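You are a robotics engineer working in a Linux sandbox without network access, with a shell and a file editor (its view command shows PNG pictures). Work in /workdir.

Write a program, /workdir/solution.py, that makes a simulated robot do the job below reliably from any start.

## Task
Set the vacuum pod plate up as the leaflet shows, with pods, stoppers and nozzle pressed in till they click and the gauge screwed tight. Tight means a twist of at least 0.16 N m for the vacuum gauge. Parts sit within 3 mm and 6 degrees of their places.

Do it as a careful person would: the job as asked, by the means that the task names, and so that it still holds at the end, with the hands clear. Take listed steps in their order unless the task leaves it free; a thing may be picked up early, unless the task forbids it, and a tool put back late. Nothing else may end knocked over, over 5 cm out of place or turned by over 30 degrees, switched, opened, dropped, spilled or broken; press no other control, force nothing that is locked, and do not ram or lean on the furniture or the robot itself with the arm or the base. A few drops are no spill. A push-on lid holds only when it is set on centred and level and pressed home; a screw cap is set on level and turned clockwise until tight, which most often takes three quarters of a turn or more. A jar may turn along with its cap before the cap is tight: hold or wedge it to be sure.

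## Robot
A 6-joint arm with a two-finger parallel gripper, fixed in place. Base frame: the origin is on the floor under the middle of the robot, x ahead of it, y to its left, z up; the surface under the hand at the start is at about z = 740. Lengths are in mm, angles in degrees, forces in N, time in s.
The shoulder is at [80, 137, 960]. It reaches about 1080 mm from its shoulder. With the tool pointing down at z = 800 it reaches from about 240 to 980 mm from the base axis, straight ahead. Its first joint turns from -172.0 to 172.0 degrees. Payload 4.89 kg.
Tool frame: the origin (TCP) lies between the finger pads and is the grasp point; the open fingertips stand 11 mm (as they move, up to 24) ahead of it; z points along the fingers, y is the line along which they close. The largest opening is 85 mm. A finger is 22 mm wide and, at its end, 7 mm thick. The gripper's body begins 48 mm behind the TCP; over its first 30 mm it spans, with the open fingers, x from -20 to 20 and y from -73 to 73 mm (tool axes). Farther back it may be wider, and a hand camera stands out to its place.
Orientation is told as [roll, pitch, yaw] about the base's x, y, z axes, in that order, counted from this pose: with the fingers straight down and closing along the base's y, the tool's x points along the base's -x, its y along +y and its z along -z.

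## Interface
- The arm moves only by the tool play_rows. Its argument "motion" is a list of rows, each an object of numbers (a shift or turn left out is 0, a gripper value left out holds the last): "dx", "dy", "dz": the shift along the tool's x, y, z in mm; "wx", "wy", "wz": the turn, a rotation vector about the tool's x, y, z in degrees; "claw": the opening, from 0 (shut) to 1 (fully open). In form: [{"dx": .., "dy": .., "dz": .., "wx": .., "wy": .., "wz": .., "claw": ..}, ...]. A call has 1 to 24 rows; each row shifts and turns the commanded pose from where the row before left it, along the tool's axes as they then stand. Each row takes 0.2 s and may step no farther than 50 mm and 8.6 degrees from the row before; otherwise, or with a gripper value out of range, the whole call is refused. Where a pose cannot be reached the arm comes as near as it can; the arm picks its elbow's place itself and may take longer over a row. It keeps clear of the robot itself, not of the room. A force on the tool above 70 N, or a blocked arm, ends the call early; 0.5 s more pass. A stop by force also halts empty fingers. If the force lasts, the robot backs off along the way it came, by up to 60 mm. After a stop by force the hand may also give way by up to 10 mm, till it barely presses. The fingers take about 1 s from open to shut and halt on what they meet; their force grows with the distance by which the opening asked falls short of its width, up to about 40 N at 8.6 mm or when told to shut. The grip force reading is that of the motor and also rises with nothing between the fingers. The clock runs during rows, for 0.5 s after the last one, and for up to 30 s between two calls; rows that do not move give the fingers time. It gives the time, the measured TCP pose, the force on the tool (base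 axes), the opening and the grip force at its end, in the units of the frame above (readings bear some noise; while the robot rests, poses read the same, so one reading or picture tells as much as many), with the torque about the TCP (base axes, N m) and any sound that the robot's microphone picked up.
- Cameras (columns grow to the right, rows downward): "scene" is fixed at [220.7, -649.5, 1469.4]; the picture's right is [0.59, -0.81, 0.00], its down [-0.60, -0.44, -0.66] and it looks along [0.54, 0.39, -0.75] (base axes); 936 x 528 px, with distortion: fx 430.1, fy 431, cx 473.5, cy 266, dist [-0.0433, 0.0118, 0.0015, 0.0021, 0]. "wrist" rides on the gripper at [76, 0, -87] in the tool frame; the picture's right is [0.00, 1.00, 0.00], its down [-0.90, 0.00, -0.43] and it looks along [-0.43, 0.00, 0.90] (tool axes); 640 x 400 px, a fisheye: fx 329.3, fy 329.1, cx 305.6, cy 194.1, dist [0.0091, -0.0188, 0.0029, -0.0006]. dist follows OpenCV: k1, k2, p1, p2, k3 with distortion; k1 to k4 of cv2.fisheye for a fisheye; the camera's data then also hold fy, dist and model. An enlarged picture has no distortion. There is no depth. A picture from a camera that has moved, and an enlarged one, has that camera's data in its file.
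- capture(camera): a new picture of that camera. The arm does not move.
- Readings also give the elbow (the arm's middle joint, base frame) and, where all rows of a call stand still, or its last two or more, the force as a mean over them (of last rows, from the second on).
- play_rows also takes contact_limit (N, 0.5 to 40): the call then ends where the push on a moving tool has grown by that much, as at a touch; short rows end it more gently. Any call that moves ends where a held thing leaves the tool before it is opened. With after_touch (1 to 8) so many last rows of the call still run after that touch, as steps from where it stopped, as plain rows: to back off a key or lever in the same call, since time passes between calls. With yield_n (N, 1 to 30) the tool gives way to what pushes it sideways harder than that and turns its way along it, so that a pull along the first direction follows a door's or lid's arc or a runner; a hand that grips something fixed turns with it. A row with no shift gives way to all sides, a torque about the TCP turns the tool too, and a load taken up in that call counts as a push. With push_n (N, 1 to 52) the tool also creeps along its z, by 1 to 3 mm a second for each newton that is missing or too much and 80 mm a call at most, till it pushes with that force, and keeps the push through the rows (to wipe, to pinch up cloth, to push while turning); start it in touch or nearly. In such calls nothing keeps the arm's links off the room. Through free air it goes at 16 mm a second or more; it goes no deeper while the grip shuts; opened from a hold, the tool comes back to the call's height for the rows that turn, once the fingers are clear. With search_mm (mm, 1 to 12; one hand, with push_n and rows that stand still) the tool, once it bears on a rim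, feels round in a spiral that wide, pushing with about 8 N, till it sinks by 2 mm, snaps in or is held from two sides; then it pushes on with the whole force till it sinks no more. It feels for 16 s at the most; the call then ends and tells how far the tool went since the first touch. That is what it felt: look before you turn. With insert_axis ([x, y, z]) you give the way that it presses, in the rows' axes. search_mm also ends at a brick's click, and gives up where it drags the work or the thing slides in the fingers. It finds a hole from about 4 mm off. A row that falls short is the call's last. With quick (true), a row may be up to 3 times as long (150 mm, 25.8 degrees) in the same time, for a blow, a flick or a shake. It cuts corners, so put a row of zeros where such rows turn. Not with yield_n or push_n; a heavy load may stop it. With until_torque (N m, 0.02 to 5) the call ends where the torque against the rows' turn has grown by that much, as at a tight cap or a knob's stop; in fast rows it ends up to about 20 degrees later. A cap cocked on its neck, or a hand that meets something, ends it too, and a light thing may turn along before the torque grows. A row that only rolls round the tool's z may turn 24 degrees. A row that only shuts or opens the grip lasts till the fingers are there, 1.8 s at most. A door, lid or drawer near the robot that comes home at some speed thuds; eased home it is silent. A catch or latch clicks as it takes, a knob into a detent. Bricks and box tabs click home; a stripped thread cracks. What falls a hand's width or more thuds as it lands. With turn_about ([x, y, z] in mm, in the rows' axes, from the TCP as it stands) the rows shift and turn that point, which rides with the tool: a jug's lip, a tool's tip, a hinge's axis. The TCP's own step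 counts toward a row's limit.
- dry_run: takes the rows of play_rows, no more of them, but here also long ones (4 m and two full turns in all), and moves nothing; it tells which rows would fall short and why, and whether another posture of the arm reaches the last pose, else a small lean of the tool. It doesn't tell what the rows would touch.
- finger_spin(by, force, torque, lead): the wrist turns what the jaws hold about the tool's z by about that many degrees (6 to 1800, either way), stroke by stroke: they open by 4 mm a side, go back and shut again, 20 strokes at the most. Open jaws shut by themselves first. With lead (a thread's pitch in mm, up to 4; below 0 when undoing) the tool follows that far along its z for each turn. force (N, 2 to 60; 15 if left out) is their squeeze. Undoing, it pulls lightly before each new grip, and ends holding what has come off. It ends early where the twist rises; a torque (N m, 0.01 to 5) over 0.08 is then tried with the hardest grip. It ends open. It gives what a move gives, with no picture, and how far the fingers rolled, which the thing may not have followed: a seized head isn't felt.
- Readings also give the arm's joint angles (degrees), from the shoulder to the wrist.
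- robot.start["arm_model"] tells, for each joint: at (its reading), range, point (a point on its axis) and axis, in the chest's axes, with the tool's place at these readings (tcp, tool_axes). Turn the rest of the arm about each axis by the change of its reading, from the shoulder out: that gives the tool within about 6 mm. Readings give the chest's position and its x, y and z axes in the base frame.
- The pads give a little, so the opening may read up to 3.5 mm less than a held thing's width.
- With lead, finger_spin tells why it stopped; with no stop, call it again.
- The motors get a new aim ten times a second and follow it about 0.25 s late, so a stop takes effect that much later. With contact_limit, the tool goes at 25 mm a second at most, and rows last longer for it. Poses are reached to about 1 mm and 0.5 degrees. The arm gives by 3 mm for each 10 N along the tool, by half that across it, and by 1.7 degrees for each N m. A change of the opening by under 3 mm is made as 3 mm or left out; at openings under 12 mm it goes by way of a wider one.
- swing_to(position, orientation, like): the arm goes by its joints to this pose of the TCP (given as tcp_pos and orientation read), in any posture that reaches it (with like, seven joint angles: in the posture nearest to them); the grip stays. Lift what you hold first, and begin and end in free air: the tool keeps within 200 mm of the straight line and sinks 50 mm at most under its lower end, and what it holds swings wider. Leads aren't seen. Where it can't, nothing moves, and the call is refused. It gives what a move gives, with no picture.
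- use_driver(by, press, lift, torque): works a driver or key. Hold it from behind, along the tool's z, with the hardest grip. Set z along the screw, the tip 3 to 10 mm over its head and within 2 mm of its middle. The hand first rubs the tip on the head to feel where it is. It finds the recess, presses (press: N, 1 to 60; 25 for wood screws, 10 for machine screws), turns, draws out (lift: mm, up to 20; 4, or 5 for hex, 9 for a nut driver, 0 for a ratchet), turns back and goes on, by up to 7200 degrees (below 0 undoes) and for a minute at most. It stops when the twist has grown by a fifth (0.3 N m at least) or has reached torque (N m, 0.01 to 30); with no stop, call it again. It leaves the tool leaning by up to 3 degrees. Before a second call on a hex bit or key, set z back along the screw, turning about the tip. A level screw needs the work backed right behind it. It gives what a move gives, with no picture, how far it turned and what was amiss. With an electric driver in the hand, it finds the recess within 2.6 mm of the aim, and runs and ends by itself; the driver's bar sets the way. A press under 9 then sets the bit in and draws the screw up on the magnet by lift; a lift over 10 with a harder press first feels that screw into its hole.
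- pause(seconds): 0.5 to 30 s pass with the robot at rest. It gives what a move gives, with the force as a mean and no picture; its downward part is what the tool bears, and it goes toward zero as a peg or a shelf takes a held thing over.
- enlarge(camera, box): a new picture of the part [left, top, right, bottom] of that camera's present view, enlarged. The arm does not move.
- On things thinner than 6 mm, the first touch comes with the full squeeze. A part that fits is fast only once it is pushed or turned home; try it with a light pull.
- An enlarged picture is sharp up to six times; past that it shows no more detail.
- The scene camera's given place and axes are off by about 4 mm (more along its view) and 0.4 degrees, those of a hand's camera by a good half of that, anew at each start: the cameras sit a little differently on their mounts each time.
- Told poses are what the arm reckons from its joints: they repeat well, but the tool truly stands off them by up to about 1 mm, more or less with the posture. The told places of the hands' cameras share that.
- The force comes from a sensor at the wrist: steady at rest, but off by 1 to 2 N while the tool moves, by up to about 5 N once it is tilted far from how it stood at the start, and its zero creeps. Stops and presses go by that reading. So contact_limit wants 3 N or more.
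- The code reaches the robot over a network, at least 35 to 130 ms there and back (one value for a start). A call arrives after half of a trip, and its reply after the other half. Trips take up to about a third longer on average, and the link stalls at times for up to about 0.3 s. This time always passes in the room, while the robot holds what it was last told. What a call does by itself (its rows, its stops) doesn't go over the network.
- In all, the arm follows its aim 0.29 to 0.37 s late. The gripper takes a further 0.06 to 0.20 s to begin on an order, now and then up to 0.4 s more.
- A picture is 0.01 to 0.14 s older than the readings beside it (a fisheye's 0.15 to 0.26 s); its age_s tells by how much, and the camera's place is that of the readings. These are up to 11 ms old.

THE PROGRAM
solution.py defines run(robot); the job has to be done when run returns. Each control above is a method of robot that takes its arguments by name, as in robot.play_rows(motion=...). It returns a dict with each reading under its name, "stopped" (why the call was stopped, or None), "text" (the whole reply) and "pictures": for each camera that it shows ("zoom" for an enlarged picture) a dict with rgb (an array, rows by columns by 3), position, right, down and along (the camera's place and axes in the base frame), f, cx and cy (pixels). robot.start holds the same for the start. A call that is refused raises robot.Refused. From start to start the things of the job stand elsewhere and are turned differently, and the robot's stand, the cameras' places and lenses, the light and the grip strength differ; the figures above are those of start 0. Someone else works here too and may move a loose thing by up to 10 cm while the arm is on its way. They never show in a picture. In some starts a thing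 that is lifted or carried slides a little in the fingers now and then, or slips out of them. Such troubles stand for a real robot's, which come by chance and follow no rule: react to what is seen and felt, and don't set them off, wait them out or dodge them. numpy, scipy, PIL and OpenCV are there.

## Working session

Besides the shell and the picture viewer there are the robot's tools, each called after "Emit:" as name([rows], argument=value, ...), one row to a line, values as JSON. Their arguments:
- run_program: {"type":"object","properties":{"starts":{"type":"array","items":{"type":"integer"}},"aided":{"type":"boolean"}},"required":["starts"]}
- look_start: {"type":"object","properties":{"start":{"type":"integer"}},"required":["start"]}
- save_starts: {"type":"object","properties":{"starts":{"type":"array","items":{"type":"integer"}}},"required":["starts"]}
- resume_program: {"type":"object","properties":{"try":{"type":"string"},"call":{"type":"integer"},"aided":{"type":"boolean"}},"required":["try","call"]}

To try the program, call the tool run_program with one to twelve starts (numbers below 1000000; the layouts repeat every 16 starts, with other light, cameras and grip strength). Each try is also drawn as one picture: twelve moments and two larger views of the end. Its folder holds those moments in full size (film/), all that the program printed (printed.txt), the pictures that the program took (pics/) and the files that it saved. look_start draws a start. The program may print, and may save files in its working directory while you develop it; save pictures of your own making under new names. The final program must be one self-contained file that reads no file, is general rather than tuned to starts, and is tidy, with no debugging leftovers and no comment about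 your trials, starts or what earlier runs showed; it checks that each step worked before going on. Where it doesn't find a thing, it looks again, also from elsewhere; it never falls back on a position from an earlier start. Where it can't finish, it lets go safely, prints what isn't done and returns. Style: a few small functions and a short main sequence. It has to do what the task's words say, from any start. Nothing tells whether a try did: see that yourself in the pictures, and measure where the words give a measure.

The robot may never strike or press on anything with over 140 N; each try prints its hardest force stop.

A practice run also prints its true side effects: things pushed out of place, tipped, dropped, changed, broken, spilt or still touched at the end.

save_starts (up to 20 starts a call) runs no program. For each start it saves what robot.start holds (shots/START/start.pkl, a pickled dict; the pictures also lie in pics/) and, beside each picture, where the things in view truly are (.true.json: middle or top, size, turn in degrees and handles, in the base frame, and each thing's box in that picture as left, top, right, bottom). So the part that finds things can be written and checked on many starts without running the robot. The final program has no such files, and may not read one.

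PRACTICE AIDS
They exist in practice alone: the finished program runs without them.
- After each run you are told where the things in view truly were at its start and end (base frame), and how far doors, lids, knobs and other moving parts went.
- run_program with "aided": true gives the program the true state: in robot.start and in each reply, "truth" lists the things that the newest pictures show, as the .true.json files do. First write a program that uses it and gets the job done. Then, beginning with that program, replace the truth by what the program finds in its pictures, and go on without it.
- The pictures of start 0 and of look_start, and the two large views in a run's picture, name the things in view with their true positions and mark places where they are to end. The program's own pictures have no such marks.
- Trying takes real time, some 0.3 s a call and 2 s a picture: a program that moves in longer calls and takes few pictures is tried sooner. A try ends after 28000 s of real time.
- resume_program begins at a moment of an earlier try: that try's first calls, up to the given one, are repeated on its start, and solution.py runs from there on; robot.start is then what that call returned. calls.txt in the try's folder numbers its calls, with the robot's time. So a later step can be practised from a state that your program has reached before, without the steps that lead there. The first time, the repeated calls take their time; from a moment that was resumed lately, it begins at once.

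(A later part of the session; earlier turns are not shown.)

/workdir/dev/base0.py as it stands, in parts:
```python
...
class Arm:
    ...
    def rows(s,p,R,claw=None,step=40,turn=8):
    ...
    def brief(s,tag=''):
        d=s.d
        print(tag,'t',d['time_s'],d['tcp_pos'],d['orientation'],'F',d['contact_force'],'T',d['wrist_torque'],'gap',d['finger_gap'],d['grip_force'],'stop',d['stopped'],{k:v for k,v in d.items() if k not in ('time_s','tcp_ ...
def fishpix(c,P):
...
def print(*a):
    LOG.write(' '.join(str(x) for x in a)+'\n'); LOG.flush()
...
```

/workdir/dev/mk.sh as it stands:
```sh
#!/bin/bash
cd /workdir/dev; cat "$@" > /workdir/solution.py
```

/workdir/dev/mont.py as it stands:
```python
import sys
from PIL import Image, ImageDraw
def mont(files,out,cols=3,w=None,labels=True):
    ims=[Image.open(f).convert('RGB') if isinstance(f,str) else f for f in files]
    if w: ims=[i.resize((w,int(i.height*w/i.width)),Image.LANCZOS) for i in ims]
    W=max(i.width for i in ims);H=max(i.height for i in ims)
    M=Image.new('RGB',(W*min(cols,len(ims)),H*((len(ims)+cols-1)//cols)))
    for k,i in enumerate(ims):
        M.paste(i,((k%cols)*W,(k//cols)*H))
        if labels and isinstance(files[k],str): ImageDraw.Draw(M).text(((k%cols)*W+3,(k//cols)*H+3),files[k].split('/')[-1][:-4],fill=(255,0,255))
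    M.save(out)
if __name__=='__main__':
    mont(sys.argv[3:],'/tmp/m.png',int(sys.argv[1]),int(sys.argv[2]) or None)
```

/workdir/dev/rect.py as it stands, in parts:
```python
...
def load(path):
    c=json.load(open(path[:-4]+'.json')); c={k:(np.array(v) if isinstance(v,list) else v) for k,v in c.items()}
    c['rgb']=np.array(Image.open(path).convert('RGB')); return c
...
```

View /tmp/m.png

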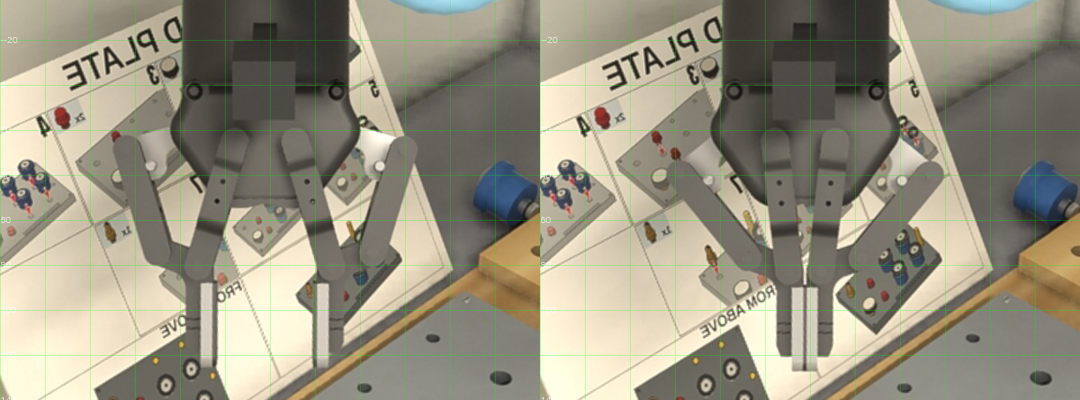

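```bash
cd /workdir/dev; cat > p1_model.py <<'E'
"""Sets up the vacuum pod plate in the leaflet's order, guided by the hand camera.

Once the plate is found, all places are in its frame: the origin is in the middle of its top,
x runs along it towards the gauge stud, y towards the leaflet, z up. Units: mm, degrees, N.
"""
import itertools
from dataclasses import dataclass
from functools import lru_cache

import cv2
import numpy as np
from numpy.linalg import inv, norm
from scipy.optimize import least_squares
from scipy.spatial.transform import Rotation

# ---------------------------------------------------------------- the parts and the bench

BLUE, RED, BRASS, YELLOW, DARK, WHITE, STEEL = range(1, 8)


@dataclass(frozen=True)
class Kind:
    """A turned part. Its z axis runs from the end that goes in first to its top."""
    name: str
    colour: int
    shape: tuple       # slices: (z from, z to, radius from, radius to, material)
    tilts: tuple       # the tilts at which it comes to rest
    grips: tuple       # (z, width) where the pads can take it
    bore: float = 0.0

    @property
    def length(self):
        return self.shape[-1][1]

    @property
    def radius(self):
        return max(max(piece[2:4]) for piece in self.shape)


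def stem(material):
    return ((0, 1.5, 6.2, 7.6, material), (1.5, 5, 7.6, 7.6, material),
            (5, 7.5, 7.7, 7.7, STEEL), (7.5, 14, 7.6, 7.6, material))


GAUGE = Kind("gauge", DARK, ((0, 10, 11, 11, BRASS), (10, 31.9, 23.5, 23.5, DARK),
                             (31.9, 32, 21.4, 21.4, WHITE)),
             (0, 53, 91, 180), ((22, 47),))
STOPPER = Kind("stopper", RED, stem(RED) + ((14, 17.3, 12.5, 12.5, RED), (17.3, 19, 12.5, 10, RED),
                                            (19, 29, 10, 10, RED), (29, 30, 10, 9, RED)),
               (0, 70, 103, 180), ((25, 20), (15.7, 25)))
POD = Kind("pod", BLUE, stem(STEEL) + ((14, 38, 22, 22, BLUE), (38, 41.5, 22, 26, BLUE),
                                       (41.5, 50, 26, 26, BLUE), (50, 55.5, 16, 16, STEEL),
                                       (55.5, 57, 16, 14.5, STEEL)),
           (0, 82, 180), ((45.7, 52), (24, 44)))
RING = Kind("ring", DARK, ((0, 10, 26, 26, DARK),), (0, 90), ((5, 52),), bore=16.6)
PIN = Kind("pin", YELLOW, ((0, 1, 4, 5, STEEL), (1, 14, 5, 5, STEEL), (14, 72, 8, 8, YELLOW),
                           (72, 73, 8, 7, YELLOW)),
           (0, 90, 180), ((58, 16), (42, 16)))
NOZZLE = Kind("nozzle", BRASS, stem(BRASS) + ((14, 29.5, 11.9, 11.9, BRASS), (29.5, 30.5, 6.2, 6.2, BRASS))
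              + tuple((z, z + 5.875, 7.5, 6.3, BRASS) for z in (30.5, 36.375, 42.25, 48.125)),
              (0, 91, 180), ((22, 24),))
KINDS = (GAUGE, STOPPER, POD, RING, PIN, NOZZLE)

STUD = (128, -62)
STOPPER_PORTS = ((65, 25), (65, -60))
POD_PORTS = ((-95, 25), (-15, 25), (-95, -60), (-15, -60))
PIN_HOLES = ((-95, 90), (-15, 90), (-143, -18))
NOZZLE_PORT = (128, 60)
HOLES = np.array([(*xy, 0) for xy in STOPPER_PORTS + POD_PORTS + (NOZZLE_PORT,) + PIN_HOLES], float)
HOLE_RADII = (8.0,) * 7 + (5.2,) * 3

TABLE_TOP = -37
ROUGH_TABLE_HEIGHT = 740
SUPPORTS = np.array([[(-620, -430, -200), (1500, 400, TABLE_TOP)],    # table
                     [(-400, -155, -40), (400, 145, -28)],            # board
                     [(-395, -80, -40), (-205, 140, -10)],            # pod rack
                     [(215, 85, -40), (385, 125, -10)],               # small rack
                     [(-160, -110, -40), (160, 110, 0)]], float)      # plate
ROOM = np.array([[(116, -74, 0), (140, -50, 15)],                     # stud
                 [(-900, -2000, -800), (-605, 600, 1500)],            # side wall
                 [(-900, 372, -800), (1500, 600, 1500)],              # back wall
                 [(-540, 75, 600), (700, 400, 900)],                  # shelf
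                 [(-540, 200, 440), (700, 400, 600)],                 # its brackets
                 [(605, -430, -40), (1500, 150, 90)],                 # things on the next bench
                 [(605, 90, -40), (1500, 400, 290)]], float)          # leaflets on it
LEAFLET_FOOT, LEAFLET_LEAN = (0, 163, TABLE_TOP), 28.6
LEAFLET = np.array([(-212, 0, 0), (212, 150, 308)], float)

# ---------------------------------------------------------------- geometry

X, Y, Z = np.eye(3)


def frame(shift=(0, 0, 0), turn=(0, 0, 0)):
    """4 x 4 poses from shifts and rotation vectors."""
    shift, turn = np.broadcast_arrays(np.asarray(shift, float), np.asarray(turn, float))
    pose = np.tile(np.eye(4), shift.shape[:-1] + (1, 1))
    turns = Rotation.from_rotvec(turn.reshape(-1, 3).copy(), degrees=True)
    pose[..., :3, :3] = turns.as_matrix().reshape(shift.shape + (3,))
    pose[..., :3, 3] = shift
    return pose


def turned(axis, angles):
    return frame(turn=np.multiply.outer(angles, axis))


def from_axes(x, y, z, origin):
    pose = frame(origin)
    pose[..., :3, :3] = np.stack([x, y, z], -1)
    return pose


def turn_of(pose):
    return Rotation.from_matrix(pose[:3, :3]).as_rotvec(degrees=True)


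def carry(pose, points):
    return np.asarray(points, float) @ np.swapaxes(pose[..., :3, :3], -1, -2) + pose[..., None, :3, 3]


def unit(vectors):
    return vectors / np.maximum(norm(vectors, axis=-1, keepdims=True), 1e-9)


def angle(a, b):
    return np.degrees(np.arccos(np.clip(np.sum(unit(a) * unit(b), -1), -1, 1)))


def circle(radius, z=0.0, count=48):
    around = np.linspace(0, 2 * np.pi, count, endpoint=False)
    return np.c_[radius * np.cos(around), radius * np.sin(around), np.full(count, z)]


def grid(*axes):
    return np.array(list(itertools.product(*axes)), float)


DOWN = turned(Y, 180)
LEAFLET_POSE = frame(LEAFLET_FOOT, -LEAFLET_LEAN * X)


@dataclass(eq=False)
class Part:
    kind: Kind
    pose: np.ndarray
    match: float = 1.0

    @property
    def axis(self):
        return unit(self.pose[:3, 2])

    @property
    def middle(self):
        return self.pose[:3, 3] + self.axis * self.kind.length / 2

    @property
    def tilt(self):
        return angle(self.axis, Z)

    def distance(self, points):
        """How far the points lie outside the part."""
        offset = points - self.pose[:3, 3]
        along = offset @ self.axis
        out = np.sqrt(np.maximum(np.sum(offset ** 2, -1) - along ** 2, 0))
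        gaps = [np.hypot(np.maximum(out - np.interp(along, (z0, z1), (r0, r1)), 0),
                         np.maximum(np.maximum(z0 - along, along - z1), 0))
                for z0, z1, r0, r1, _ in self.kind.shape]
        return np.min(gaps, 0)


def posed(middle, axis, kind):
    """The pose of a part with that middle and axis; its y axis is level."""
    level = unit(np.cross(Z, axis)) if abs(axis[2]) < 0.99999 else Y
    level = unit(level - axis * (level @ axis))
    return from_axes(np.cross(level, axis), level, axis, middle - axis * kind.length / 2)


@lru_cache(None)
def skin(kind):
    """Points on the part's rims, as spheres (x, y, z, radius)."""
    rims = {(r, z) for z0, z1, r0, r1, _ in kind.shape for r, z in ((r0, z0), (r1, z1))}
    points = np.vstack([circle(r, z, 16) for r, z in sorted(rims)])
    return np.c_[points, np.zeros(len(points))]


def support_height(point):
    over = np.all((SUPPORTS[:, 0, :2] <= point[:2]) & (point[:2] <= SUPPORTS[:, 1, :2]), 1)
    return SUPPORTS[over, 1, 2].max(initial=TABLE_TOP)


# ---------------------------------------------------------------- the robot's shape

def fingertip(gap):
    """How far the fingertips stand ahead of the TCP at this opening."""
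    return np.sqrt(57.15 ** 2 - (gap / 2 - 4.9) ** 2) - 32.0


def mirrored(spheres):
    return np.vstack([spheres, spheres * (1, -1, 1, 1)])


def pad_spheres(gap):
    rim = np.vstack([grid((-11, 11), np.arange(-37, -2, 4.25)), grid(np.linspace(-8.5, 8.5, 5), (0,)),
                     grid((-3.7, 3.7), (-7, -15, -23, -31))])
    return mirrored(np.array([(x, gap / 2 + y, fingertip(gap) + z, 0) for x, z in rim for y in (0, 7)]))


def linkage_spheres(gap):
    """One finger's back, outer link and inner link."""
    y, z = gap / 2, fingertip(gap)
    back = grid((-4, 4), (y + 9,), z - np.arange(10, 40, 7), (5,))
    outer = np.linspace((y + 21, z - 47), (55 + gap / 12, -66 - gap / 5), 5)
    inner = np.linspace((y + 9, z - 45), (13, -75), 5)
    return np.vstack([back, [(x, *yz, 11) for yz in outer for x in (-7, 7)],
                      [(x, *yz, 9) for yz in inner for x in (-12, 12)]])


BODY = np.vstack([grid((0,), (-16, 0, 16), (-70, -86), (24,)),               # palm
                  np.c_[circle(28, -108, 10), np.full(10, 14)],              # the housing's rim
                  grid((0,), (0,), np.arange(-130, -280, -24), (46,)),       # housing and last joint
                  [(82, 0, -96, 26), (58, 0, -110, 14)],                     # camera and its strut
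                  grid((-43,), (-8, 8), (-90, -108), (19,))])                # box opposite it


@lru_cache(None)
def hand_spheres(gap):
    return np.vstack([pad_spheres(gap), mirrored(linkage_spheres(gap)), BODY])


def wrist_of(shoulder, position, z):
    """The wrist's middle and the arm's directions (ahead, sideways, last link) for a tool axis."""
    wrist = position - 242 * z
    span = wrist - shoulder
    heading = (np.arctan2(span[..., 1], span[..., 0])
               - np.arcsin(np.minimum(134 / norm(span[..., :2], axis=-1), 1)))
    ahead = np.stack([np.cos(heading), np.sin(heading), 0 * heading], -1)
    side = np.cross(Z, ahead)
    return wrist, ahead, side, unit(np.cross(z, side))


def posture(shoulder, tools):
    """For each tool pose: is it in easy reach, the last joint's angle, and the links as spheres."""
    x, z = tools[:, :3, 0], tools[:, :3, 2]
    wrist, ahead, side, link = wrist_of(shoulder, tools[:, :3, 3], z)
    knuckle = wrist - 100 * link
    out, up = np.sum((knuckle - shoulder) * ahead, 1), knuckle[:, 2] - shoulder[2]
    bend = np.arccos(np.clip((out ** 2 + up ** 2 - 425 ** 2 - 392 ** 2) / (2 * 425 * 392), -1, 1))
    lean = np.arctan2(out, up) - np.arctan2(392 * np.sin(bend), 425 + 392 * np.cos(bend))
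    elbow = shoulder + 425 * (np.sin(lean)[:, None] * ahead + np.cos(lean)[:, None] * Z)
    roll = np.degrees(np.arctan2(np.sum(np.cross(x, link) * z, 1), -np.sum(x * link, 1)))
    easy = ((bend > np.radians(14)) & (bend < np.radians(150)) & (out > 110) & (abs(roll) < 168)
            & (abs(np.sum(z * side, 1)) < 0.9) & (z[:, 2] < -0.4))
    centres = np.concatenate([np.linspace(elbow, knuckle - 127 * side, 9), [elbow + 137 * side],
                              np.linspace(knuckle - 150 * side, knuckle, 5),
                              np.linspace(knuckle - 25 * link, wrist, 4)]).swapaxes(0, 1)
    return easy, roll, centres, np.r_[np.linspace(75, 55, 9), 75, np.full(9, 52)]


def rolled(shoulder, positions, z, rolls):
    """Tool poses from their positions, z axes and the last joint's angles."""
    link = wrist_of(shoulder, positions, z)[3]
    return from_axes(-link, np.cross(link, z), z, positions) @ turned(Z, rolls)


def block_distance(points, block):
    return norm(np.maximum(np.maximum(block[0] - points, points - block[1]), 0), axis=-1)


def clearance(centres, radii, parts, blocks=np.vstack([SUPPORTS, ROOM]), horizon=30.0):
    """For each set of spheres, how near it comes to the bench, the room and the parts."""
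    low, high = (centres - radii[:, None]).min((0, 1)) - horizon, (centres + radii[:, None]).max((0, 1)) + horizon
    gap = block_distance(carry(inv(LEAFLET_POSE), centres), LEAFLET)
    for block in blocks:
        if np.all(block[0] < high) and np.all(block[1] > low):
            gap = np.minimum(gap, block_distance(centres, block))
    for part in parts:
        near = norm(centres - part.middle, axis=-1) - radii < horizon + 45
        gap[near] = np.minimum(gap[near], part.distance(centres[near]) - 1.0)
    return np.minimum((gap - radii).min(1), horizon)
E
cat > p2_vision.py <<'E'


# ---------------------------------------------------------------- pictures

def ramp(values, low, high):
    return np.clip((values - low) / (high - low), 0, 1)


def sample(image, pixels):
    pixels = pixels.astype(np.float32)
    return cv2.remap(image, pixels[..., 0], pixels[..., 1], cv2.INTER_LINEAR)


def fill(image, pixels, value):
    cv2.fillConvexPoly(image, cv2.convexHull(np.int32(np.clip(pixels, -3e4, 3e4) * 16 + 0.5)), value, cv2.LINE_8, 4)


def camera_pose(picture):
    pose = from_axes(picture["right"], picture["down"], picture["along"], picture["position"])
    return frame(pose[:3, 3], turn_of(pose))


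class View:
    """An enlarged picture and the pose of the camera that took it."""

    def __init__(self, picture, pose):
        self.rgb = picture["rgb"].astype(np.float32)
        self.f, self.centre = picture["f"], np.array([picture["cx"], picture["cy"]])
        self.pose = pose

    def pixels(self, points):
        local = (points - self.pose[:3, 3]) @ self.pose[:3, :3]
        return local[..., :2] / np.maximum(local[..., 2:], 1.0) * self.f + self.centre

    def onto(self, pixels, plane):
        """Where the pixels' rays meet the xy plane of the pose `plane`, in that pose's axes."""
        camera = inv(plane) @ self.pose
        rays = (pixels - self.centre) / self.f @ camera[:3, :2].T + camera[:3, 2]
        reach = -camera[2, 3] / rays[..., 2:]
        return camera[:3, 3] + rays * np.where(reach > 0, reach, 1e5)


def edge_offsets(profiles, steps):
    """Where each profile falls most steeply, near falls first, and how far it falls there."""
    slope = -np.gradient(cv2.GaussianBlur(profiles, (7, 1), 1.2), axis=1)
    best = np.argmax((slope * (1 - 0.5 * (steps / steps[-1]) ** 2))[:, 1:-1], 1) + 1
    before, peak, after = (slope[np.arange(len(best)), best + k] for k in (-1, 0, 1))
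    fine = np.clip(0.5 * (after - before) / np.maximum(2 * peak - before - after, 1e-6), -0.5, 0.5)
    return steps[best] + fine * (steps[1] - steps[0]), before + peak + after


# ---------------------------------------------------------------- finding the plate

def dark_spots(view):
    """Small dark spots on the level of the plate's top, as complex numbers x + iy."""
    height, width = view.rgb.shape[:2]
    middle = view.onto(np.array([width, height]) / 2, frame())
    xs, ys = np.meshgrid(middle[0] + np.arange(-600, 600, 2.0), middle[1] + np.arange(-600, 600, 2.0))
    level = sample(view.rgb.mean(2), view.pixels(np.dstack([xs, ys, 0 * xs])))
    level = np.log(cv2.GaussianBlur(level, (0, 0), 1.2) + 10)
    around = np.min([np.roll(level, (round(y), round(x)), (0, 1)) for x, y, _ in circle(7.5, count=12)], 0)
    depth = around - level
    peaks = np.flatnonzero((depth == cv2.dilate(depth, np.ones((9, 9)))) & (depth > 0.12))
    return (xs + 1j * ys).ravel()[peaks[np.argsort(-depth.ravel()[peaks])[:70]]]


def spot_plate(view):
    """The plate's pose from the pattern of its holes, or None."""
    spots, holes = dark_spots(view), HOLES[:, 0] + 1j * HOLES[:, 1]
    best, best_pairs = 0, None
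    for a, b in itertools.combinations(holes[:7], 2):
        spans = spots[None, :] - spots[:, None]
        for i, j in np.argwhere(abs(abs(spans) - abs(b - a)) < 5):
            misses = abs((spots[i] + (holes - a) * spans[i, j] / (b - a))[:, None] - spots)
            hit = misses.min(1) < 5
            if hit.sum() > best:
                best, best_pairs = hit.sum(), (holes[hit], spots[misses.argmin(1)[hit]])
    if best < 8:
        return None
    model, seen = best_pairs
    turn = np.angle(np.sum((seen - seen.mean()) * np.conj(model - model.mean())))
    origin = seen.mean() - model.mean() * np.exp(1j * turn)
    return frame((origin.real, origin.imag, 0), np.degrees(turn) * Z)


def hole_pixels(view, plate):
    """(hole, pixel of its middle) for every hole whose whole rim shows."""
    grey, outward, found = view.rgb.mean(2), circle(1), []
    for hole, radius in zip(HOLES, HOLE_RADII):
        middle = hole.copy()
        for reach in (3.5, 2.0, 1.2):
            steps = np.linspace(-reach, reach, 25)
            profiles = sample(grey, view.pixels(carry(plate, middle + outward[:, None] * (radius + steps[:, None]))))
            offsets = edge_offsets(-np.log(profiles + 100), steps)[0]
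            fit = least_squares(lambda v: outward[:, :2] @ v[:2] + v[2] - offsets, np.zeros(3),
                                loss="cauchy", f_scale=reach / 6)
            middle[:2] += fit.x[:2]
        if np.mean(abs(fit.fun) < 0.3) > 0.85 and abs(fit.x[2]) < 0.5:
            found.append((hole, view.pixels(carry(plate, middle))[0]))
    return found
E
cat > p3_arm.py <<'E'


# ---------------------------------------------------------------- the arm and its camera

class Setback(Exception):
    """A step did not work out."""


def tool_pose(reading):
    turn = Rotation.from_euler("xyz", reading["orientation"], degrees=True).as_rotvec(degrees=True)
    return frame(reading["tcp_pos"], turn) @ DOWN


def as_row(step, **extra):
    return dict(zip(("dx", "dy", "dz", "wx", "wy", "wz"), map(float, (*step[:3, 3], *turn_of(step)))), **extra)


STILL = {"dz": 0.0}
FULL_GAP = 85


class Arm:
    """The robot, with all poses in the plate's frame."""

    def __init__(self, robot):
        self.robot = robot
        self.base = frame((0, 0, TABLE_TOP - ROUGH_TABLE_HEIGHT))
        self.lens = robot.start["pictures"]["wrist"]
        self.told_mount = inv(tool_pose(robot.start)) @ camera_pose(self.lens)
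        self.mount = self.told_mount
        self.shoulder_in_base = np.add(robot.start["chest position"], robot.start["arm_model"]["point"][0])
        self.note(robot.start)

    def note(self, reading):
        self.reading, self.in_base, self.gap = reading, tool_pose(reading), reading["finger_gap"]
        return reading

    @property
    def pose(self):
        return self.base @ self.in_base

    @property
    def shoulder(self):
        return carry(self.base, self.shoulder_in_base)[0]

    def play(self, rows, **options):
        """Plays the rows; tells whether they ran to their end."""
        for first in range(0, len(rows), 24):
            if self.note(self.robot.play_rows(motion=rows[first:first + 24], **options))["stopped"]:
                return False
        return True

    def follow(self, poses, gap=None, rest=0, **options):
        poses = [self.pose, *poses]
        claw = {} if gap is None else {"claw": gap / FULL_GAP}
        return self.play([as_row(inv(a) @ b, **claw) for a, b in zip(poses, poses[1:])] + [STILL] * rest, **options)

    def slide(self, goal, step=20.0, **options):
        """Moves straight to a near pose."""
        way = inv(self.pose) @ goal
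        count = int(max(norm(way[:3, 3]) / step, norm(turn_of(way)) / 6)) + 1
        shares = np.arange(1, count + 1)[:, None] / count
        return self.follow(self.pose @ frame(shares * way[:3, 3], shares * turn_of(way)), **options)

    def set_gap(self, gap):
        self.play([{"claw": gap / FULL_GAP}])

    def photograph(self, point=None, radius=None, box=None):
        """An enlarged picture from the hand camera, of a box or of what lies round a point."""
        lens = self.lens
        height, width = lens["rgb"].shape[:2]
        if box is None:
            local = carry(inv(self.pose @ self.mount), point)[0]
            pixel = (lens["cx"], lens["cy"]) + unit(local[:2]) * lens["f"] * np.radians(angle(local, Z))
            half = np.clip(lens["f"] * np.arctan(radius / norm(local)), 54, height / 2)
            pixel = np.clip(pixel, half, (width - half, height - half))
            box = (*(pixel - half), *(pixel + half))
        picture = self.robot.enlarge(camera="wrist", box=[int(round(v)) for v in box])["pictures"]["zoom"]
        self.in_base = camera_pose(picture) @ inv(self.told_mount)
        return View(picture, self.pose @ self.mount)
E
cat > p4_plan.py <<'E'


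# ---------------------------------------------------------------- planning

def freedom(arm, tools, spheres, parts):
    """The clearance of hand and arm at each tool pose; negative where it is out of reach."""
    easy, _, links, radii = posture(arm.shoulder, tools)
    gaps = np.full(len(tools), -99.0)
    if easy.any():
        gaps[easy] = np.minimum(clearance(links[easy], radii, parts),
                                clearance(carry(tools[easy], spheres[:, :3]), spheres[:, 3], parts))
    return gaps


def sweep(arm, a, b):
    """Poses from a to b, a row apart, that keep the last joint inside its range."""
    rolls = posture(arm.shoulder, np.array([a, b]))[1]
    for count in itertools.count(1 + int(norm(b[:3, 3] - a[:3, 3]) / 45)):
        axes = unit(np.linspace(a[:3, 2], b[:3, 2], count + 1))
        poses = rolled(arm.shoulder, np.linspace(a[:3, 3], b[:3, 3], count + 1), axes, np.linspace(*rolls, count + 1))
        if Rotation.from_matrix((inv(poses[:-1]) @ poses[1:])[:, :3, :3]).magnitude().max() < np.radians(8.3):
            return poses[1:]


def detours(arm, start, goal):
    """Lists of poses to pass on the way from start to goal, the shortest first."""
    def lifted(pose, height):
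        return frame(max(height - pose[2, 3], 0) * Z) @ pose

    def drawn_in(pose, height):
        return frame(70 * unit((arm.shoulder - pose[:3, 3]) * (1, 1, 0))) @ lifted(pose, height)

    rolls = posture(arm.shoulder, np.array([start, goal]))[1]
    yield []
    for height, rise in itertools.product((70, 120, 180), (lifted, drawn_in)):
        yield [rise(start, height), rise(goal, height)]
    for height, rise in itertools.product((120, 180), (lifted, drawn_in)):
        hubs = [(np.clip(pose[0, 3], -330, 330), -130, height) for pose in (start, goal)]
        yield [rise(start, height), *rolled(arm.shoulder, np.array(hubs), np.array([-Z, -Z]), rolls), rise(goal, height)]


def route(arm, start, goal, spheres, parts):
    """Poses along a clear way from start to goal, or None."""
    ends = freedom(arm, np.array([start, goal]), spheres, parts)
    for stops in detours(arm, start, goal):
        stops = [start, *stops, goal]
        poses = np.concatenate([sweep(arm, a, b) for a, b in zip(stops, stops[1:]) if b is goal or abs(a - b).max() > 1e-3])
        before = np.concatenate([[start], poses[:-1]])
        checks = np.concatenate([poses, (before + poses) / 2])
        away = [norm(checks[:, :3, 3] - end[:3, 3], axis=1) for end in (start, goal)]
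        needed = np.minimum(15, np.minimum(ends[0] - 2 + 0.1 * away[0], ends[1] - 2 + 0.1 * away[1]))
        if np.all(freedom(arm, checks, spheres, parts) >= needed):
            return poses
    return None


def sight_poses(point, distance, slants):
    """Tool poses that show the point ahead of the fingers, slanted so far from straight above."""
    yaws, slants = grid(np.arange(0, 360, 15), slants).T
    camera = frame(point) @ turned(Z, yaws) @ turned(Y, -slants) @ DOWN @ frame(-distance * Z) @ turned(Y, 15)
    return camera @ frame((-76, 0, 87)), abs(slants)


def effort(arm, tools):
    """Roughly the number of rows that it takes to get to each pose."""
    rolls = posture(arm.shoulder, np.concatenate([[arm.pose], tools]))[1]
    return (norm(tools[:, :3, 3] - arm.pose[:3, 3], axis=1) / 45
            + (abs(rolls[1:] - rolls[0]) + angle(tools[:, :3, 2], arm.pose[:3, 2])) / 8)


def travel(arm, goals, costs, parts, gap=None, load=np.zeros((0, 4))):
    """Goes to the cheapest goal that has a clear way, and returns its index."""
    spheres = np.vstack([hand_spheres(round(max(arm.gap, gap or 0))), load])
    for index in np.argsort(costs)[:12]:
        poses = route(arm, arm.pose, goals[index], spheres, parts) if np.isfinite(costs[index]) else None
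        if poses is not None:
            if not arm.follow(poses, gap, rest=2):
                raise Setback(f"the arm stopped on its way ({arm.reading['stopped']})")
            return index
    raise Setback("there is no clear way")


def move_to_see(arm, point, distance, slants, parts, shun=None):
    """Takes the camera to where it sees the point; `shun` is a direction not to look from."""
    tools, slant = sight_poses(point, distance, slants)
    eyes = carry(tools, arm.mount[:3, 3])[:, 0]
    sight = np.linspace(eyes, point + 60 * unit(eyes - point), 12).swapaxes(0, 1)
    others = [part for part in parts if norm(part.middle - point) > 25]
    costs = effort(arm, tools) + 0.5 * abs(slant - abs(slants[0])) + 30 - clearance(sight, np.zeros(12), others)
    if shun is not None:
        costs += 3 * np.maximum(40 - angle(eyes - point, shun), 0)
    costs[freedom(arm, tools, hand_spheres(FULL_GAP), parts) < 25] = np.inf
    travel(arm, tools, costs, parts, FULL_GAP)


# ---------------------------------------------------------------- the plate's frame

def search_views(arm):
    """Pictures that may show the plate: from the room's camera, then all round the hand."""
    height, width = arm.robot.start["pictures"]["scene"]["rgb"].shape[:2]
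    for left in (width // 4, 0, width // 2):
        picture = arm.robot.enlarge(camera="scene", box=[left, 0, left + width // 2, height])["pictures"]["zoom"]
        yield View(picture, arm.base @ camera_pose(picture))
    height, width = arm.lens["rgb"].shape[:2]
    for roll in (None, -60, -120, 0, 60, 120, 165):
        if roll is not None:
            goal = rolled(arm.shoulder, arm.pose[:3, 3], arm.pose[:3, 2], roll)
            arm.follow(sweep(arm, arm.pose, goal), rest=2)
        for left in ((width - height) // 2, 0, width - height):
            yield arm.photograph(box=(left, 0, left + height, height))


def find_plate(arm):
    for view in search_views(arm):
        plate = spot_plate(view)
        if plate is not None:
            arm.base = inv(plate) @ arm.base
            return
    raise Setback("the plate is not to be seen")


def calibrate(arm):
    """Views the holes from several sides to fix the plate's frame and how the camera really sits."""
    sights, mounts, greys = [], [], []
    for roll, slant in ((0, 15), (-120, -22), (-50, 32), (50, -22), (120, 25), (0, -10), (80, 10), (-80, 10)):
        tools, _ = sight_poses(np.array([0, 10, 0]), 370, [slant])
        costs = abs(posture(arm.shoulder, tools)[1] - roll)
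        costs[freedom(arm, tools, hand_spheres(FULL_GAP), []) < 25] = np.inf
        travel(arm, tools, costs, [], FULL_GAP)
        told = arm.in_base
        view = arm.photograph(np.array([0, 10, 0]), 190)
        mounts.append(inv(told) @ arm.in_base @ arm.told_mount)
        plate = spot_plate(view)
        holes = [] if plate is None else hole_pixels(view, plate)
        if len(holes) >= 6:
            sights.append((view, view.pose, *map(np.array, zip(*holes))))
            greys.append(np.median(sample(view.rgb, view.pixels(carry(plate, HOLES[None, :6] + 25 * Y)))[0], 0))
        if len(sights) == 5:
            break
    if len(sights) < 3:
        raise Setback("the plate's holes cannot be measured")

    def misses(v):
        for view, pose, _, _ in sights:
            view.pose = inv(frame(v[6:9], v[9] * Z)) @ pose @ frame(v[:3], v[3:6])
        return np.concatenate([(view.pixels(holes) - pixels).ravel() for view, _, holes, pixels in sights] + [v[:3] / 10])

    fit = least_squares(misses, np.zeros(10), loss="soft_l1", f_scale=0.5)
    if np.median(abs(fit.fun)) > 1:
        raise Setback("the views of the plate do not agree")
    arm.told_mount = frame(np.mean(mounts, 0)[:3, 3], turn_of(np.mean(mounts, 0)))
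    arm.mount = arm.told_mount @ frame(fit.x[:3], fit.x[3:6])
    arm.base = inv(frame(fit.x[6:9], fit.x[9] * Z)) @ arm.base
    arm.grey = np.median(greys, 0)
    debug("calibrated", fit.x.round(2), len(sights), [len(s[2]) for s in sights], np.median(abs(fit.fun)).round(2), arm.grey)
E
cat > dbg.py <<'E'


import pickle, time
np.set_printoptions(suppress=True, precision=2, linewidth=200)
_LOG = open("log.txt", "w")
_T = [0.0]
def debug(*a):
    _LOG.write("%6.1f " % _T[0] + " ".join(str(x) for x in a) + "\n"); _LOG.flush()
_note = Arm.note
def _note2(self, reading):
    _T[0] = reading["time_s"]
    return _note(self, reading)
Arm.note = _note2
E
cat > e6.py <<'E'
def run(robot):
    arm=Arm(robot); data=[]
    find_plate(arm); debug('plate',inv(arm.base)[:3,3],turn_of(inv(arm.base)))
    calibrate(arm); debug('plate',inv(arm.base)[:3,3],turn_of(inv(arm.base)))
    def keep(v,name,**kw):
        data.append(dict(name=name,rgb=v.rgb.astype(np.uint8),f=v.f,cx=v.centre[0],cy=v.centre[1],pose=v.pose,tool=arm.pose,gap=arm.gap,**kw))
    T=[]
    for t in robot.start['truth']:
        c=carry(arm.base,t['centre'])[0]
        if all(norm(c-x['c'])>5 for x in T): T.append(dict(t,c=c))
    for p in [(-400,-110),(-420,150),(0,-130),(400,-110),(420,160)]:
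        p=np.array([*p,-25.]); move_to_see(arm,p,400,[0,15,-15,30,45],[]); keep(arm.photograph(p,280),'survey')
    n=0
    for t in sorted(T,key=lambda t:-t['c'][0]):
        if t['name'] in('vacuum gauge','hose nozzle','port stopper') or t['tilt'] or t['name']=='seal ring' and (n:=n+1)==1:
            try:
                move_to_see(arm,t['c'],250,[25,-25,12,40],[]); keep(arm.photograph(t['c'],180),'wide',t=t); v=arm.photograph(t['c'],48); keep(v,'near',t=t)
                move_to_see(arm,t['c'],230,[25,-25,12,40],[],shun=v.pose[:3,3]-t['c']); keep(arm.photograph(t['c'],48),'near2',t=t)
            except Setback as e: debug(t['name'],t['c'],e)
    pickle.dump(dict(data=data,truth=T,base=arm.base,mount=arm.mount,grey=arm.grey,shoulder=arm.shoulder),open('data.pkl','wb'))
E
./mk.sh p1_model.py p2_vision.py p3_arm.py p4_plan.py dbg.py e6.py; cd /tmp && python3 -c "
import sys; sys.path.insert(0,'/workdir'); from solution import *
import pickle,time
sys.path.insert(0,'/workdir/dev'); import truth
for i in range(16):
    d=pickle.load(open(f'/workdir/shots/{i}/start.pkl','rb')); c=d['pictures']['scene']
    K=np.array([[c['f'],0,c['cx']],[0,c['fy'],c['cy']],[0,0,1]]); K2=K.copy(); K2[1,1]=c['f']
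    p=dict(c,rgb=cv2.undistort(c['rgb'],K,c['dist'],None,K2)); t=time.time()
    pl=spot_plate(View(p,frame((0,0,-777))@camera_pose(p)))
    sh=np.array([60,0,960.]); e,r,L,_=posture(sh,tool_pose(d)[None])
    print(i,None if pl is None else (pl[:2,3]-truth.frame(i)[0][:2],turn_of(pl)[2].round(1)),round(time.time()-t,2),e,r,d['joint angles'][-1],L[0,0]-d['elbow'])
"
```

```text
0 (array([0.13, 0.34]), np.float64(-89.8)) 0.06 [ True] [-8.05] -8.1 [-1.   -7.51  0.34]
1 (array([ 4.19, 11.34]), np.float64(-90.5)) 0.04 [ True] [-40.93] -40.9 [-4.92 -5.57  0.  ]
2 (array([-1.13, -0.23]), np.float64(-89.8)) 0.04 [ True] [-37.27] -37.3 [-4.72 -6.13  0.02]
3 (array([-1.57,  2.38]), np.float64(-90.4)) 0.04 [ True] [-34.08] -34.1 [-3.87 -6.22  0.22]
4 (array([-2.21,  1.16]), np.float64(-90.1)) 0.04 [ True] [-58.6] -58.7 [-5.78 -3.8   0.05]
5 (array([ 3.77, -7.84]), np.float64(-45.2)) 0.04 [ True] [-39.62] -39.7 [-4.15 -5.91 -0.42]
6 None 0.03 [ True] [23.63] 23.6 [ 3.12 -6.88 -0.18]
7 (array([-4.04, -0.92]), np.float64(-90.2)) 0.04 [ True] [-25.66] -25.7 [-2.92 -6.49  0.16]
8 (array([10.89,  1.54]), np.float64(-90.1)) 0.04 [ True] [-64.98] -65.0 [-6.67 -2.72  0.16]
9 (array([-10.  ,  -2.32]), np.float64(-89.6)) 0.04 [ True] [-53.12] -53.1 [-5.91 -4.14  0.13]
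10 (array([9.91, 0.16]), np.float64(-90.2)) 0.04 [ True] [-74.09] -74.2 [-6.72 -2.25  0.42]
11 (array([ 5.45, -0.98]), np.float64(-90.4)) 0.04 [ True] [-15.28] -15.3 [-2.1  -6.39 -0.03]
12 (array([4.41, 6.24]), np.float64(-90.0)) 0.04 [ True] [-7.7] -7.7 [-1.11 -6.37 -0.14]
13 (array([3.04, 0.84]), np.float64(-90.0)) 0.04 [ True] [-36.23] -36.3 [-3.63 -5.42 -0.29]
14 (array([ 6.43, -4.29]), np.float64(-90.3)) 0.04 [ True] [-43.29] -43.2 [-4.38 -5.56  0.16]
15 (array([-1.15,  5.88]), np.float64(-90.3)) 0.04 [ True] [-6.5] -6.5 [-1.36 -7.05  0.1 ]
```

Emit:
run_program(starts=[0,5,8,9], aided=true)

```text
start 0: the program ran to its end; ended at 90 s after 72 calls; force stops 0; side effects: none; picture: runs/008_start0/film.png
truly, at the start (base frame, mm): seal ring middle [459.0, -315.0, 752.0], turned 148.0 degrees; seal ring middle [466.0, -186.0, 754.0], turned -166.0 degrees; seal ring middle [555.0, -462.0, 753.0], turned -159.0 degrees; seal ring middle [577.0, -338.0, 754.0], turned 86.0 degrees; stop pin middle [565.0, 300.0, 788.0], turned -90.0 degrees; stop pin middle [565.0, 240.0, 788.0], turned -90.0 degrees; stop pin middle [565.0, 180.0, 788.0], turned -90.0 degrees; vacuum pod middle [472.0, 285.0, 777.0], turned 27.0 degrees; vacuum pod middle [647.0, 427.0, 768.0], turned 27.0 degrees; vacuum pod middle [433.0, -56.0, 764.0], turned -101.0 degrees; vacuum pod middle [796.0, 253.0, 764.0], turned 82.0 degrees; port stopper middle [671.0, -405.0, 761.0], turned 103.0 degrees; port stopper middle [456.0, -413.0, 755.0], turned 177.0 degrees; hose nozzle middle [642.0, -404.0, 761.0], turned 153.0 degrees; vacuum gauge middle [676.0, -350.0, 765.0], turned 178.0 degrees; pod plate middle [620.0, -60.0, 770.0], turned -90.0 degrees
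truly, at the end (base frame, mm): seal ring middle [459.0, -315.0, 752.0], turned 148.0 degrees; seal ring middle [466.0, -186.0, 754.0], turned -166.0 degrees; seal ring middle [555.0, -462.0, 753.0], turned -159.0 degrees; seal ring middle [577.0, -338.0, 754.0], turned 86.0 degrees; stop pin middle [565.0, 300.0, 788.0], turned -90.0 degrees; stop pin middle [565.0, 240.0, 788.0], turned -90.0 degrees; stop pin middle [565.0, 180.0, 788.0], turned -90.0 degrees; vacuum pod middle [472.0, 285.0, 777.0], turned 27.0 degrees; vacuum pod middle [647.0, 427.0, 768.0], turned 27.0 degrees; vacuum pod middle [433.0, -56.0, 764.0], turned -101.0 degrees; vacuum pod middle [796.0, 253.0, 764.0], turned 82.0 degrees; port stopper middle [671.0, -405.0, 761.0], turned 103.0 degrees; port stopper middle [456.0, -413.0, 755.0], turned 177.0 degrees; hose nozzle middle [642.0, -404.0, 761.0], turned 153.0 degrees; vacuum gauge middle [676.0, -350.0, 765.0], turned 178.0 degrees; pod parts board middle [615.0, -60.0, 753.0], turned -90.0 degrees

start 5: the program ran to its end; ended at 86 s after 63 calls; force stops 0; side effects: none; picture: runs/008_start5/film.png
truly, at the start (base frame, mm): seal ring middle [855.0, 54.0, 752.0], turned 86.0 degrees; seal ring middle [771.0, 85.0, 754.0], turned -45.0 degrees; seal ring middle [940.0, 150.0, 754.0], turned -69.0 degrees; seal ring middle [831.0, 145.0, 754.0], turned -45.0 degrees; stop pin middle [329.0, 612.0, 788.0], turned -45.0 degrees; stop pin middle [371.0, 569.0, 788.0], turned -45.0 degrees; stop pin middle [414.0, 527.0, 788.0], turned -45.0 degrees; vacuum pod middle [276.0, 736.0, 768.0], turned 145.0 degrees; vacuum pod middle [441.0, 816.0, 764.0], turned -2.0 degrees; vacuum pod middle [385.0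, 454.0, 777.0], turned -109.0 degrees; vacuum pod middle [240.0, 593.0, 768.0], turned 45.0 degrees; port stopper middle [591.0, 187.0, 752.0], turned -77.0 degrees; port stopper middle [803.0, 204.0, 764.0], turned -148.0 degrees; hose nozzle middle [699.0, 163.0, 761.0], turned 137.0 degrees; vacuum gauge middle [861.0, 234.0, 765.0], turned -131.0 degrees
truly, at the end (base frame, mm): seal ring middle [855.0, 54.0, 752.0], turned 86.0 degrees; seal ring middle [771.0, 85.0, 754.0], turned -45.0 degrees; seal ring middle [940.0, 150.0, 754.0], turned -69.0 degrees; seal ring middle [831.0, 145.0, 754.0], turned -45.0 degrees; stop pin middle [329.0, 612.0, 788.0], turned -45.0 degrees; stop pin middle [371.0, 569.0, 788.0], turned -45.0 degrees; stop pin middle [414.0, 527.0, 788.0], turned -45.0 degrees; vacuum pod middle [276.0, 736.0, 768.0], turned 145.0 degrees; vacuum pod middle [441.0, 816.0, 764.0], turned -2.0 degrees; vacuum pod middle [385.0, 454.0, 777.0], turned -109.0 degrees; vacuum pod middle [240.0, 593.0, 768.0], turned 45.0 degrees; port stopper middle [591.0, 187.0, 752.0], turned -77.0 degrees; port stopper middle [803.0, 204.0, 764.0], turned -148.0 degrees; hose nozzle middle [699.0, 163.0, 761.0], turned 137.0 degrees; vacuum gauge middle [861.0, 234.0, 765.0], turned -131.0 degrees

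start 8: the program ran to its end; ended at 73 s after 61 calls; force stops 0; side effects: none; picture: runs/008_start8/film.png
truly, at the start (base frame, mm): seal ring middle [462.0, -349.0, 753.0], turned 30.0 degrees; seal ring middle [461.0, -469.0, 753.0], turned -81.0 degrees; seal ring middle [590.0, -400.0, 754.0], turned -90.0 degrees; seal ring middle [664.0, -469.0, 754.0], turned -124.0 degrees; stop pin middle [565.0, 200.0, 788.0], turned -90.0 degrees; stop pin middle [565.0, 140.0, 788.0], turned -90.0 degrees; stop pin middle [565.0, 80.0, 788.0], turned -90.0 degrees; vacuum pod middle [673.0, 276.0, 764.0], turned -5.0 degrees; vacuum pod middle [498.0, 207.0, 777.0], turned -129.0 degrees; vacuum pod middle [478.0, 57.0, 777.0], turned -151.0 degrees; vacuum pod middle [725.0, 100.0, 781.0], turned -90.0 degrees; port stopper middle [774.0, -474.0, 755.0], turned -39.0 degrees; port stopper middle [577.0, -554.0, 764.0], turned 105.0 degrees; hose nozzle middle [578.0, -505.0, 761.0], turned 40.0 degrees; vacuum gauge middle [440.0, -225.0, 760.0], turned -116.0 degrees; pod plate middle [620.0, -160.0, 770.0], turned -90.0 degrees
truly, at the end (base frame, mm): seal ring middle [462.0, -349.0, 753.0], turned 30.0 degrees; seal ring middle [461.0, -469.0, 753.0], turned -81.0 degrees; seal ring middle [590.0, -400.0, 754.0], turned -90.0 degrees; seal ring middle [664.0, -469.0, 754.0], turned -124.0 degrees; stop pin middle [565.0, 200.0, 788.0], turned -90.0 degrees; stop pin middle [565.0, 140.0, 788.0], turned -90.0 degrees; stop pin middle [565.0, 80.0, 788.0], turned -90.0 degrees; vacuum pod middle [673.0, 276.0, 764.0], turned -5.0 degrees; vacuum pod middle [498.0, 207.0, 777.0], turned -129.0 degrees; vacuum pod middle [478.0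, 57.0, 777.0], turned -151.0 degrees; vacuum pod middle [725.0, 100.0, 781.0], turned -90.0 degrees; port stopper middle [774.0, -474.0, 755.0], turned -39.0 degrees; port stopper middle [577.0, -554.0, 764.0], turned 105.0 degrees; hose nozzle middle [578.0, -505.0, 761.0], turned 40.0 degrees; vacuum gauge middle [440.0, -225.0, 760.0], turned -116.0 degrees; pod parts board middle [615.0, -160.0, 753.0], turned -90.0 degrees

start 9: the program ran to its end; ended at 69 s after 56 calls; force stops 0; side effects: none; picture: runs/008_start9/film.png
truly, at the start (base frame, mm): seal ring middle [546.0, -312.0, 754.0], turned -12.0 degrees; seal ring middle [497.0, -395.0, 754.0], turned -163.0 degrees; seal ring middle [463.0, -19.0, 754.0], turned 163.0 degrees; seal ring middle [621.0, -390.0, 754.0], turned -26.0 degrees; stop pin middle [565.0, 300.0, 788.0], turned -90.0 degrees; stop pin middle [565.0, 240.0, 788.0], turned -90.0 degrees; stop pin middle [565.0, 180.0, 788.0], turned -90.0 degrees; vacuum pod middle [640.0, 290.0, 781.0], turned -90.0 degrees; vacuum pod middle [744.0, 434.0, 768.0], turned 48.0 degrees; vacuum pod middle [640.0, 200.0, 781.0], turned -90.0 degrees; vacuum pod middle [514.0, 268.0, 777.0], turned -11.0 degrees; port stopper middle [647.0, -459.0, 764.0], turned 120.0 degrees; port stopper middle [605.0, -284.0, 764.0], turned -4.0 degrees; hose nozzle middle [841.0, -324.0, 752.0], turned 7.0 degrees; vacuum gauge middle [432.0, -160.0, 763.0], turned 91.0 degrees; pod plate middle [620.0, -60.0, 770.0], turned -90.0 degrees
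truly, at the end (base frame, mm): seal ring middle [546.0, -312.0, 754.0], turned -12.0 degrees; seal ring middle [497.0, -395.0, 754.0], turned -163.0 degrees; seal ring middle [463.0, -19.0, 754.0], turned 163.0 degrees; seal ring middle [621.0, -390.0, 754.0], turned -26.0 degrees; stop pin middle [565.0, 300.0, 788.0], turned -90.0 degrees; stop pin middle [565.0, 240.0, 788.0], turned -90.0 degrees; stop pin middle [565.0, 180.0, 788.0], turned -90.0 degrees; vacuum pod middle [640.0, 290.0, 781.0], turned -90.0 degrees; vacuum pod middle [744.0, 434.0, 768.0], turned 48.0 degrees; vacuum pod middle [640.0, 200.0, 781.0], turned -90.0 degrees; vacuum pod middle [514.0, 268.0, 777.0], turned -11.0 degrees; port stopper middle [647.0, -459.0, 764.0], turned 120.0 degrees; port stopper middle [605.0, -284.0, 764.0], turned -4.0 degrees; hose nozzle middle [841.0, -324.0, 752.0], turned 7.0 degrees; vacuum gauge middle [432.0, -160.0, 763.0], turned 91.0 degrees
```

```bash
cd /workdir; for d in $(ls -d runs/* | tail -4); do echo $d; cat $d/log.txt; tail -3 $d/printed.txt; done
```

```text
runs/008_start0
   0.0 plate [619.46 -60.19 777.  ] [ -0.    -0.   -90.18]
  18.2 calibrated [-2.15  0.73 -1.54 -0.19 -0.13  0.32 -0.49  0.47  0.13 -0.2 ] 5 [10, 10, 10, 10, 10] 0.18 [120.57 120.76 114.18]
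  18.2 plate [619.93 -59.7  777.13] [ -0.    -0.   -90.38]
runs/008_start5
   0.0 plate [625.73 388.49 777.  ] [  0.     0.   -45.21]
  20.0 calibrated [ 3.11  1.47  5.69  0.15  0.13 -0.44 -7.96  3.74  0.42  0.44] 5 [9, 10, 10, 9, 10] 0.22 [ 99.86 101.86  91.53]
  20.0 plate [622.77 396.78 777.42] [  0.     0.   -44.77]
runs/008_start8
   0.0 plate [ 630.54 -159.56  777.  ] [  0.     0.   -89.76]
  18.1 calibrated [  0.29  -0.36   2.25  -0.09   0.18  -0.08  -0.39 -10.2    0.6   -0.07] 5 [10, 10, 10, 10, 10] 0.16 [105.21 111.86 106.64]
  18.1 plate [ 620.34 -159.22  777.6 ] [  0.     0.   -89.82]
runs/008_start9
   0.0 plate [609.39 -63.04 777.  ] [  0.     0.   -89.66]
  18.9 calibrated [ 1.14  0.23  1.62  0.01  0.    0.45 -3.6  12.05  0.51 -0.82] 5 [10, 10, 10, 10, 10] 0.14 [119.2  121.03 112.52]
  18.9 plate [621.42 -59.37 777.51] [ -0.    -0.   -90.48]
```

```bash
cd /workdir/dev
python3 - <<'E'
import pickle
from PIL import Image
from mont import mont
o=[]
for s in (0,5,8,9):
    D=pickle.load(open(f'../runs/008_start{s}/data.pkl','rb'))
    o+=[Image.fromarray(d['rgb']) for d in D['data'][:5]]
mont(o,'/tmp/m.png',5,300)
o=[]
for s in (5,8,9):
    D=pickle.load(open(f'../runs/008_start{s}/data.pkl','rb'))
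    o+=[Image.fromarray(d['rgb']) for d in D['data'] if d['name'][:4]=='near' and d['t']['name'] in('vacuum gauge','seal ring')][:6]
mont(o,'/tmp/m2.png',6,250)
E
```

```text
(no output)
```

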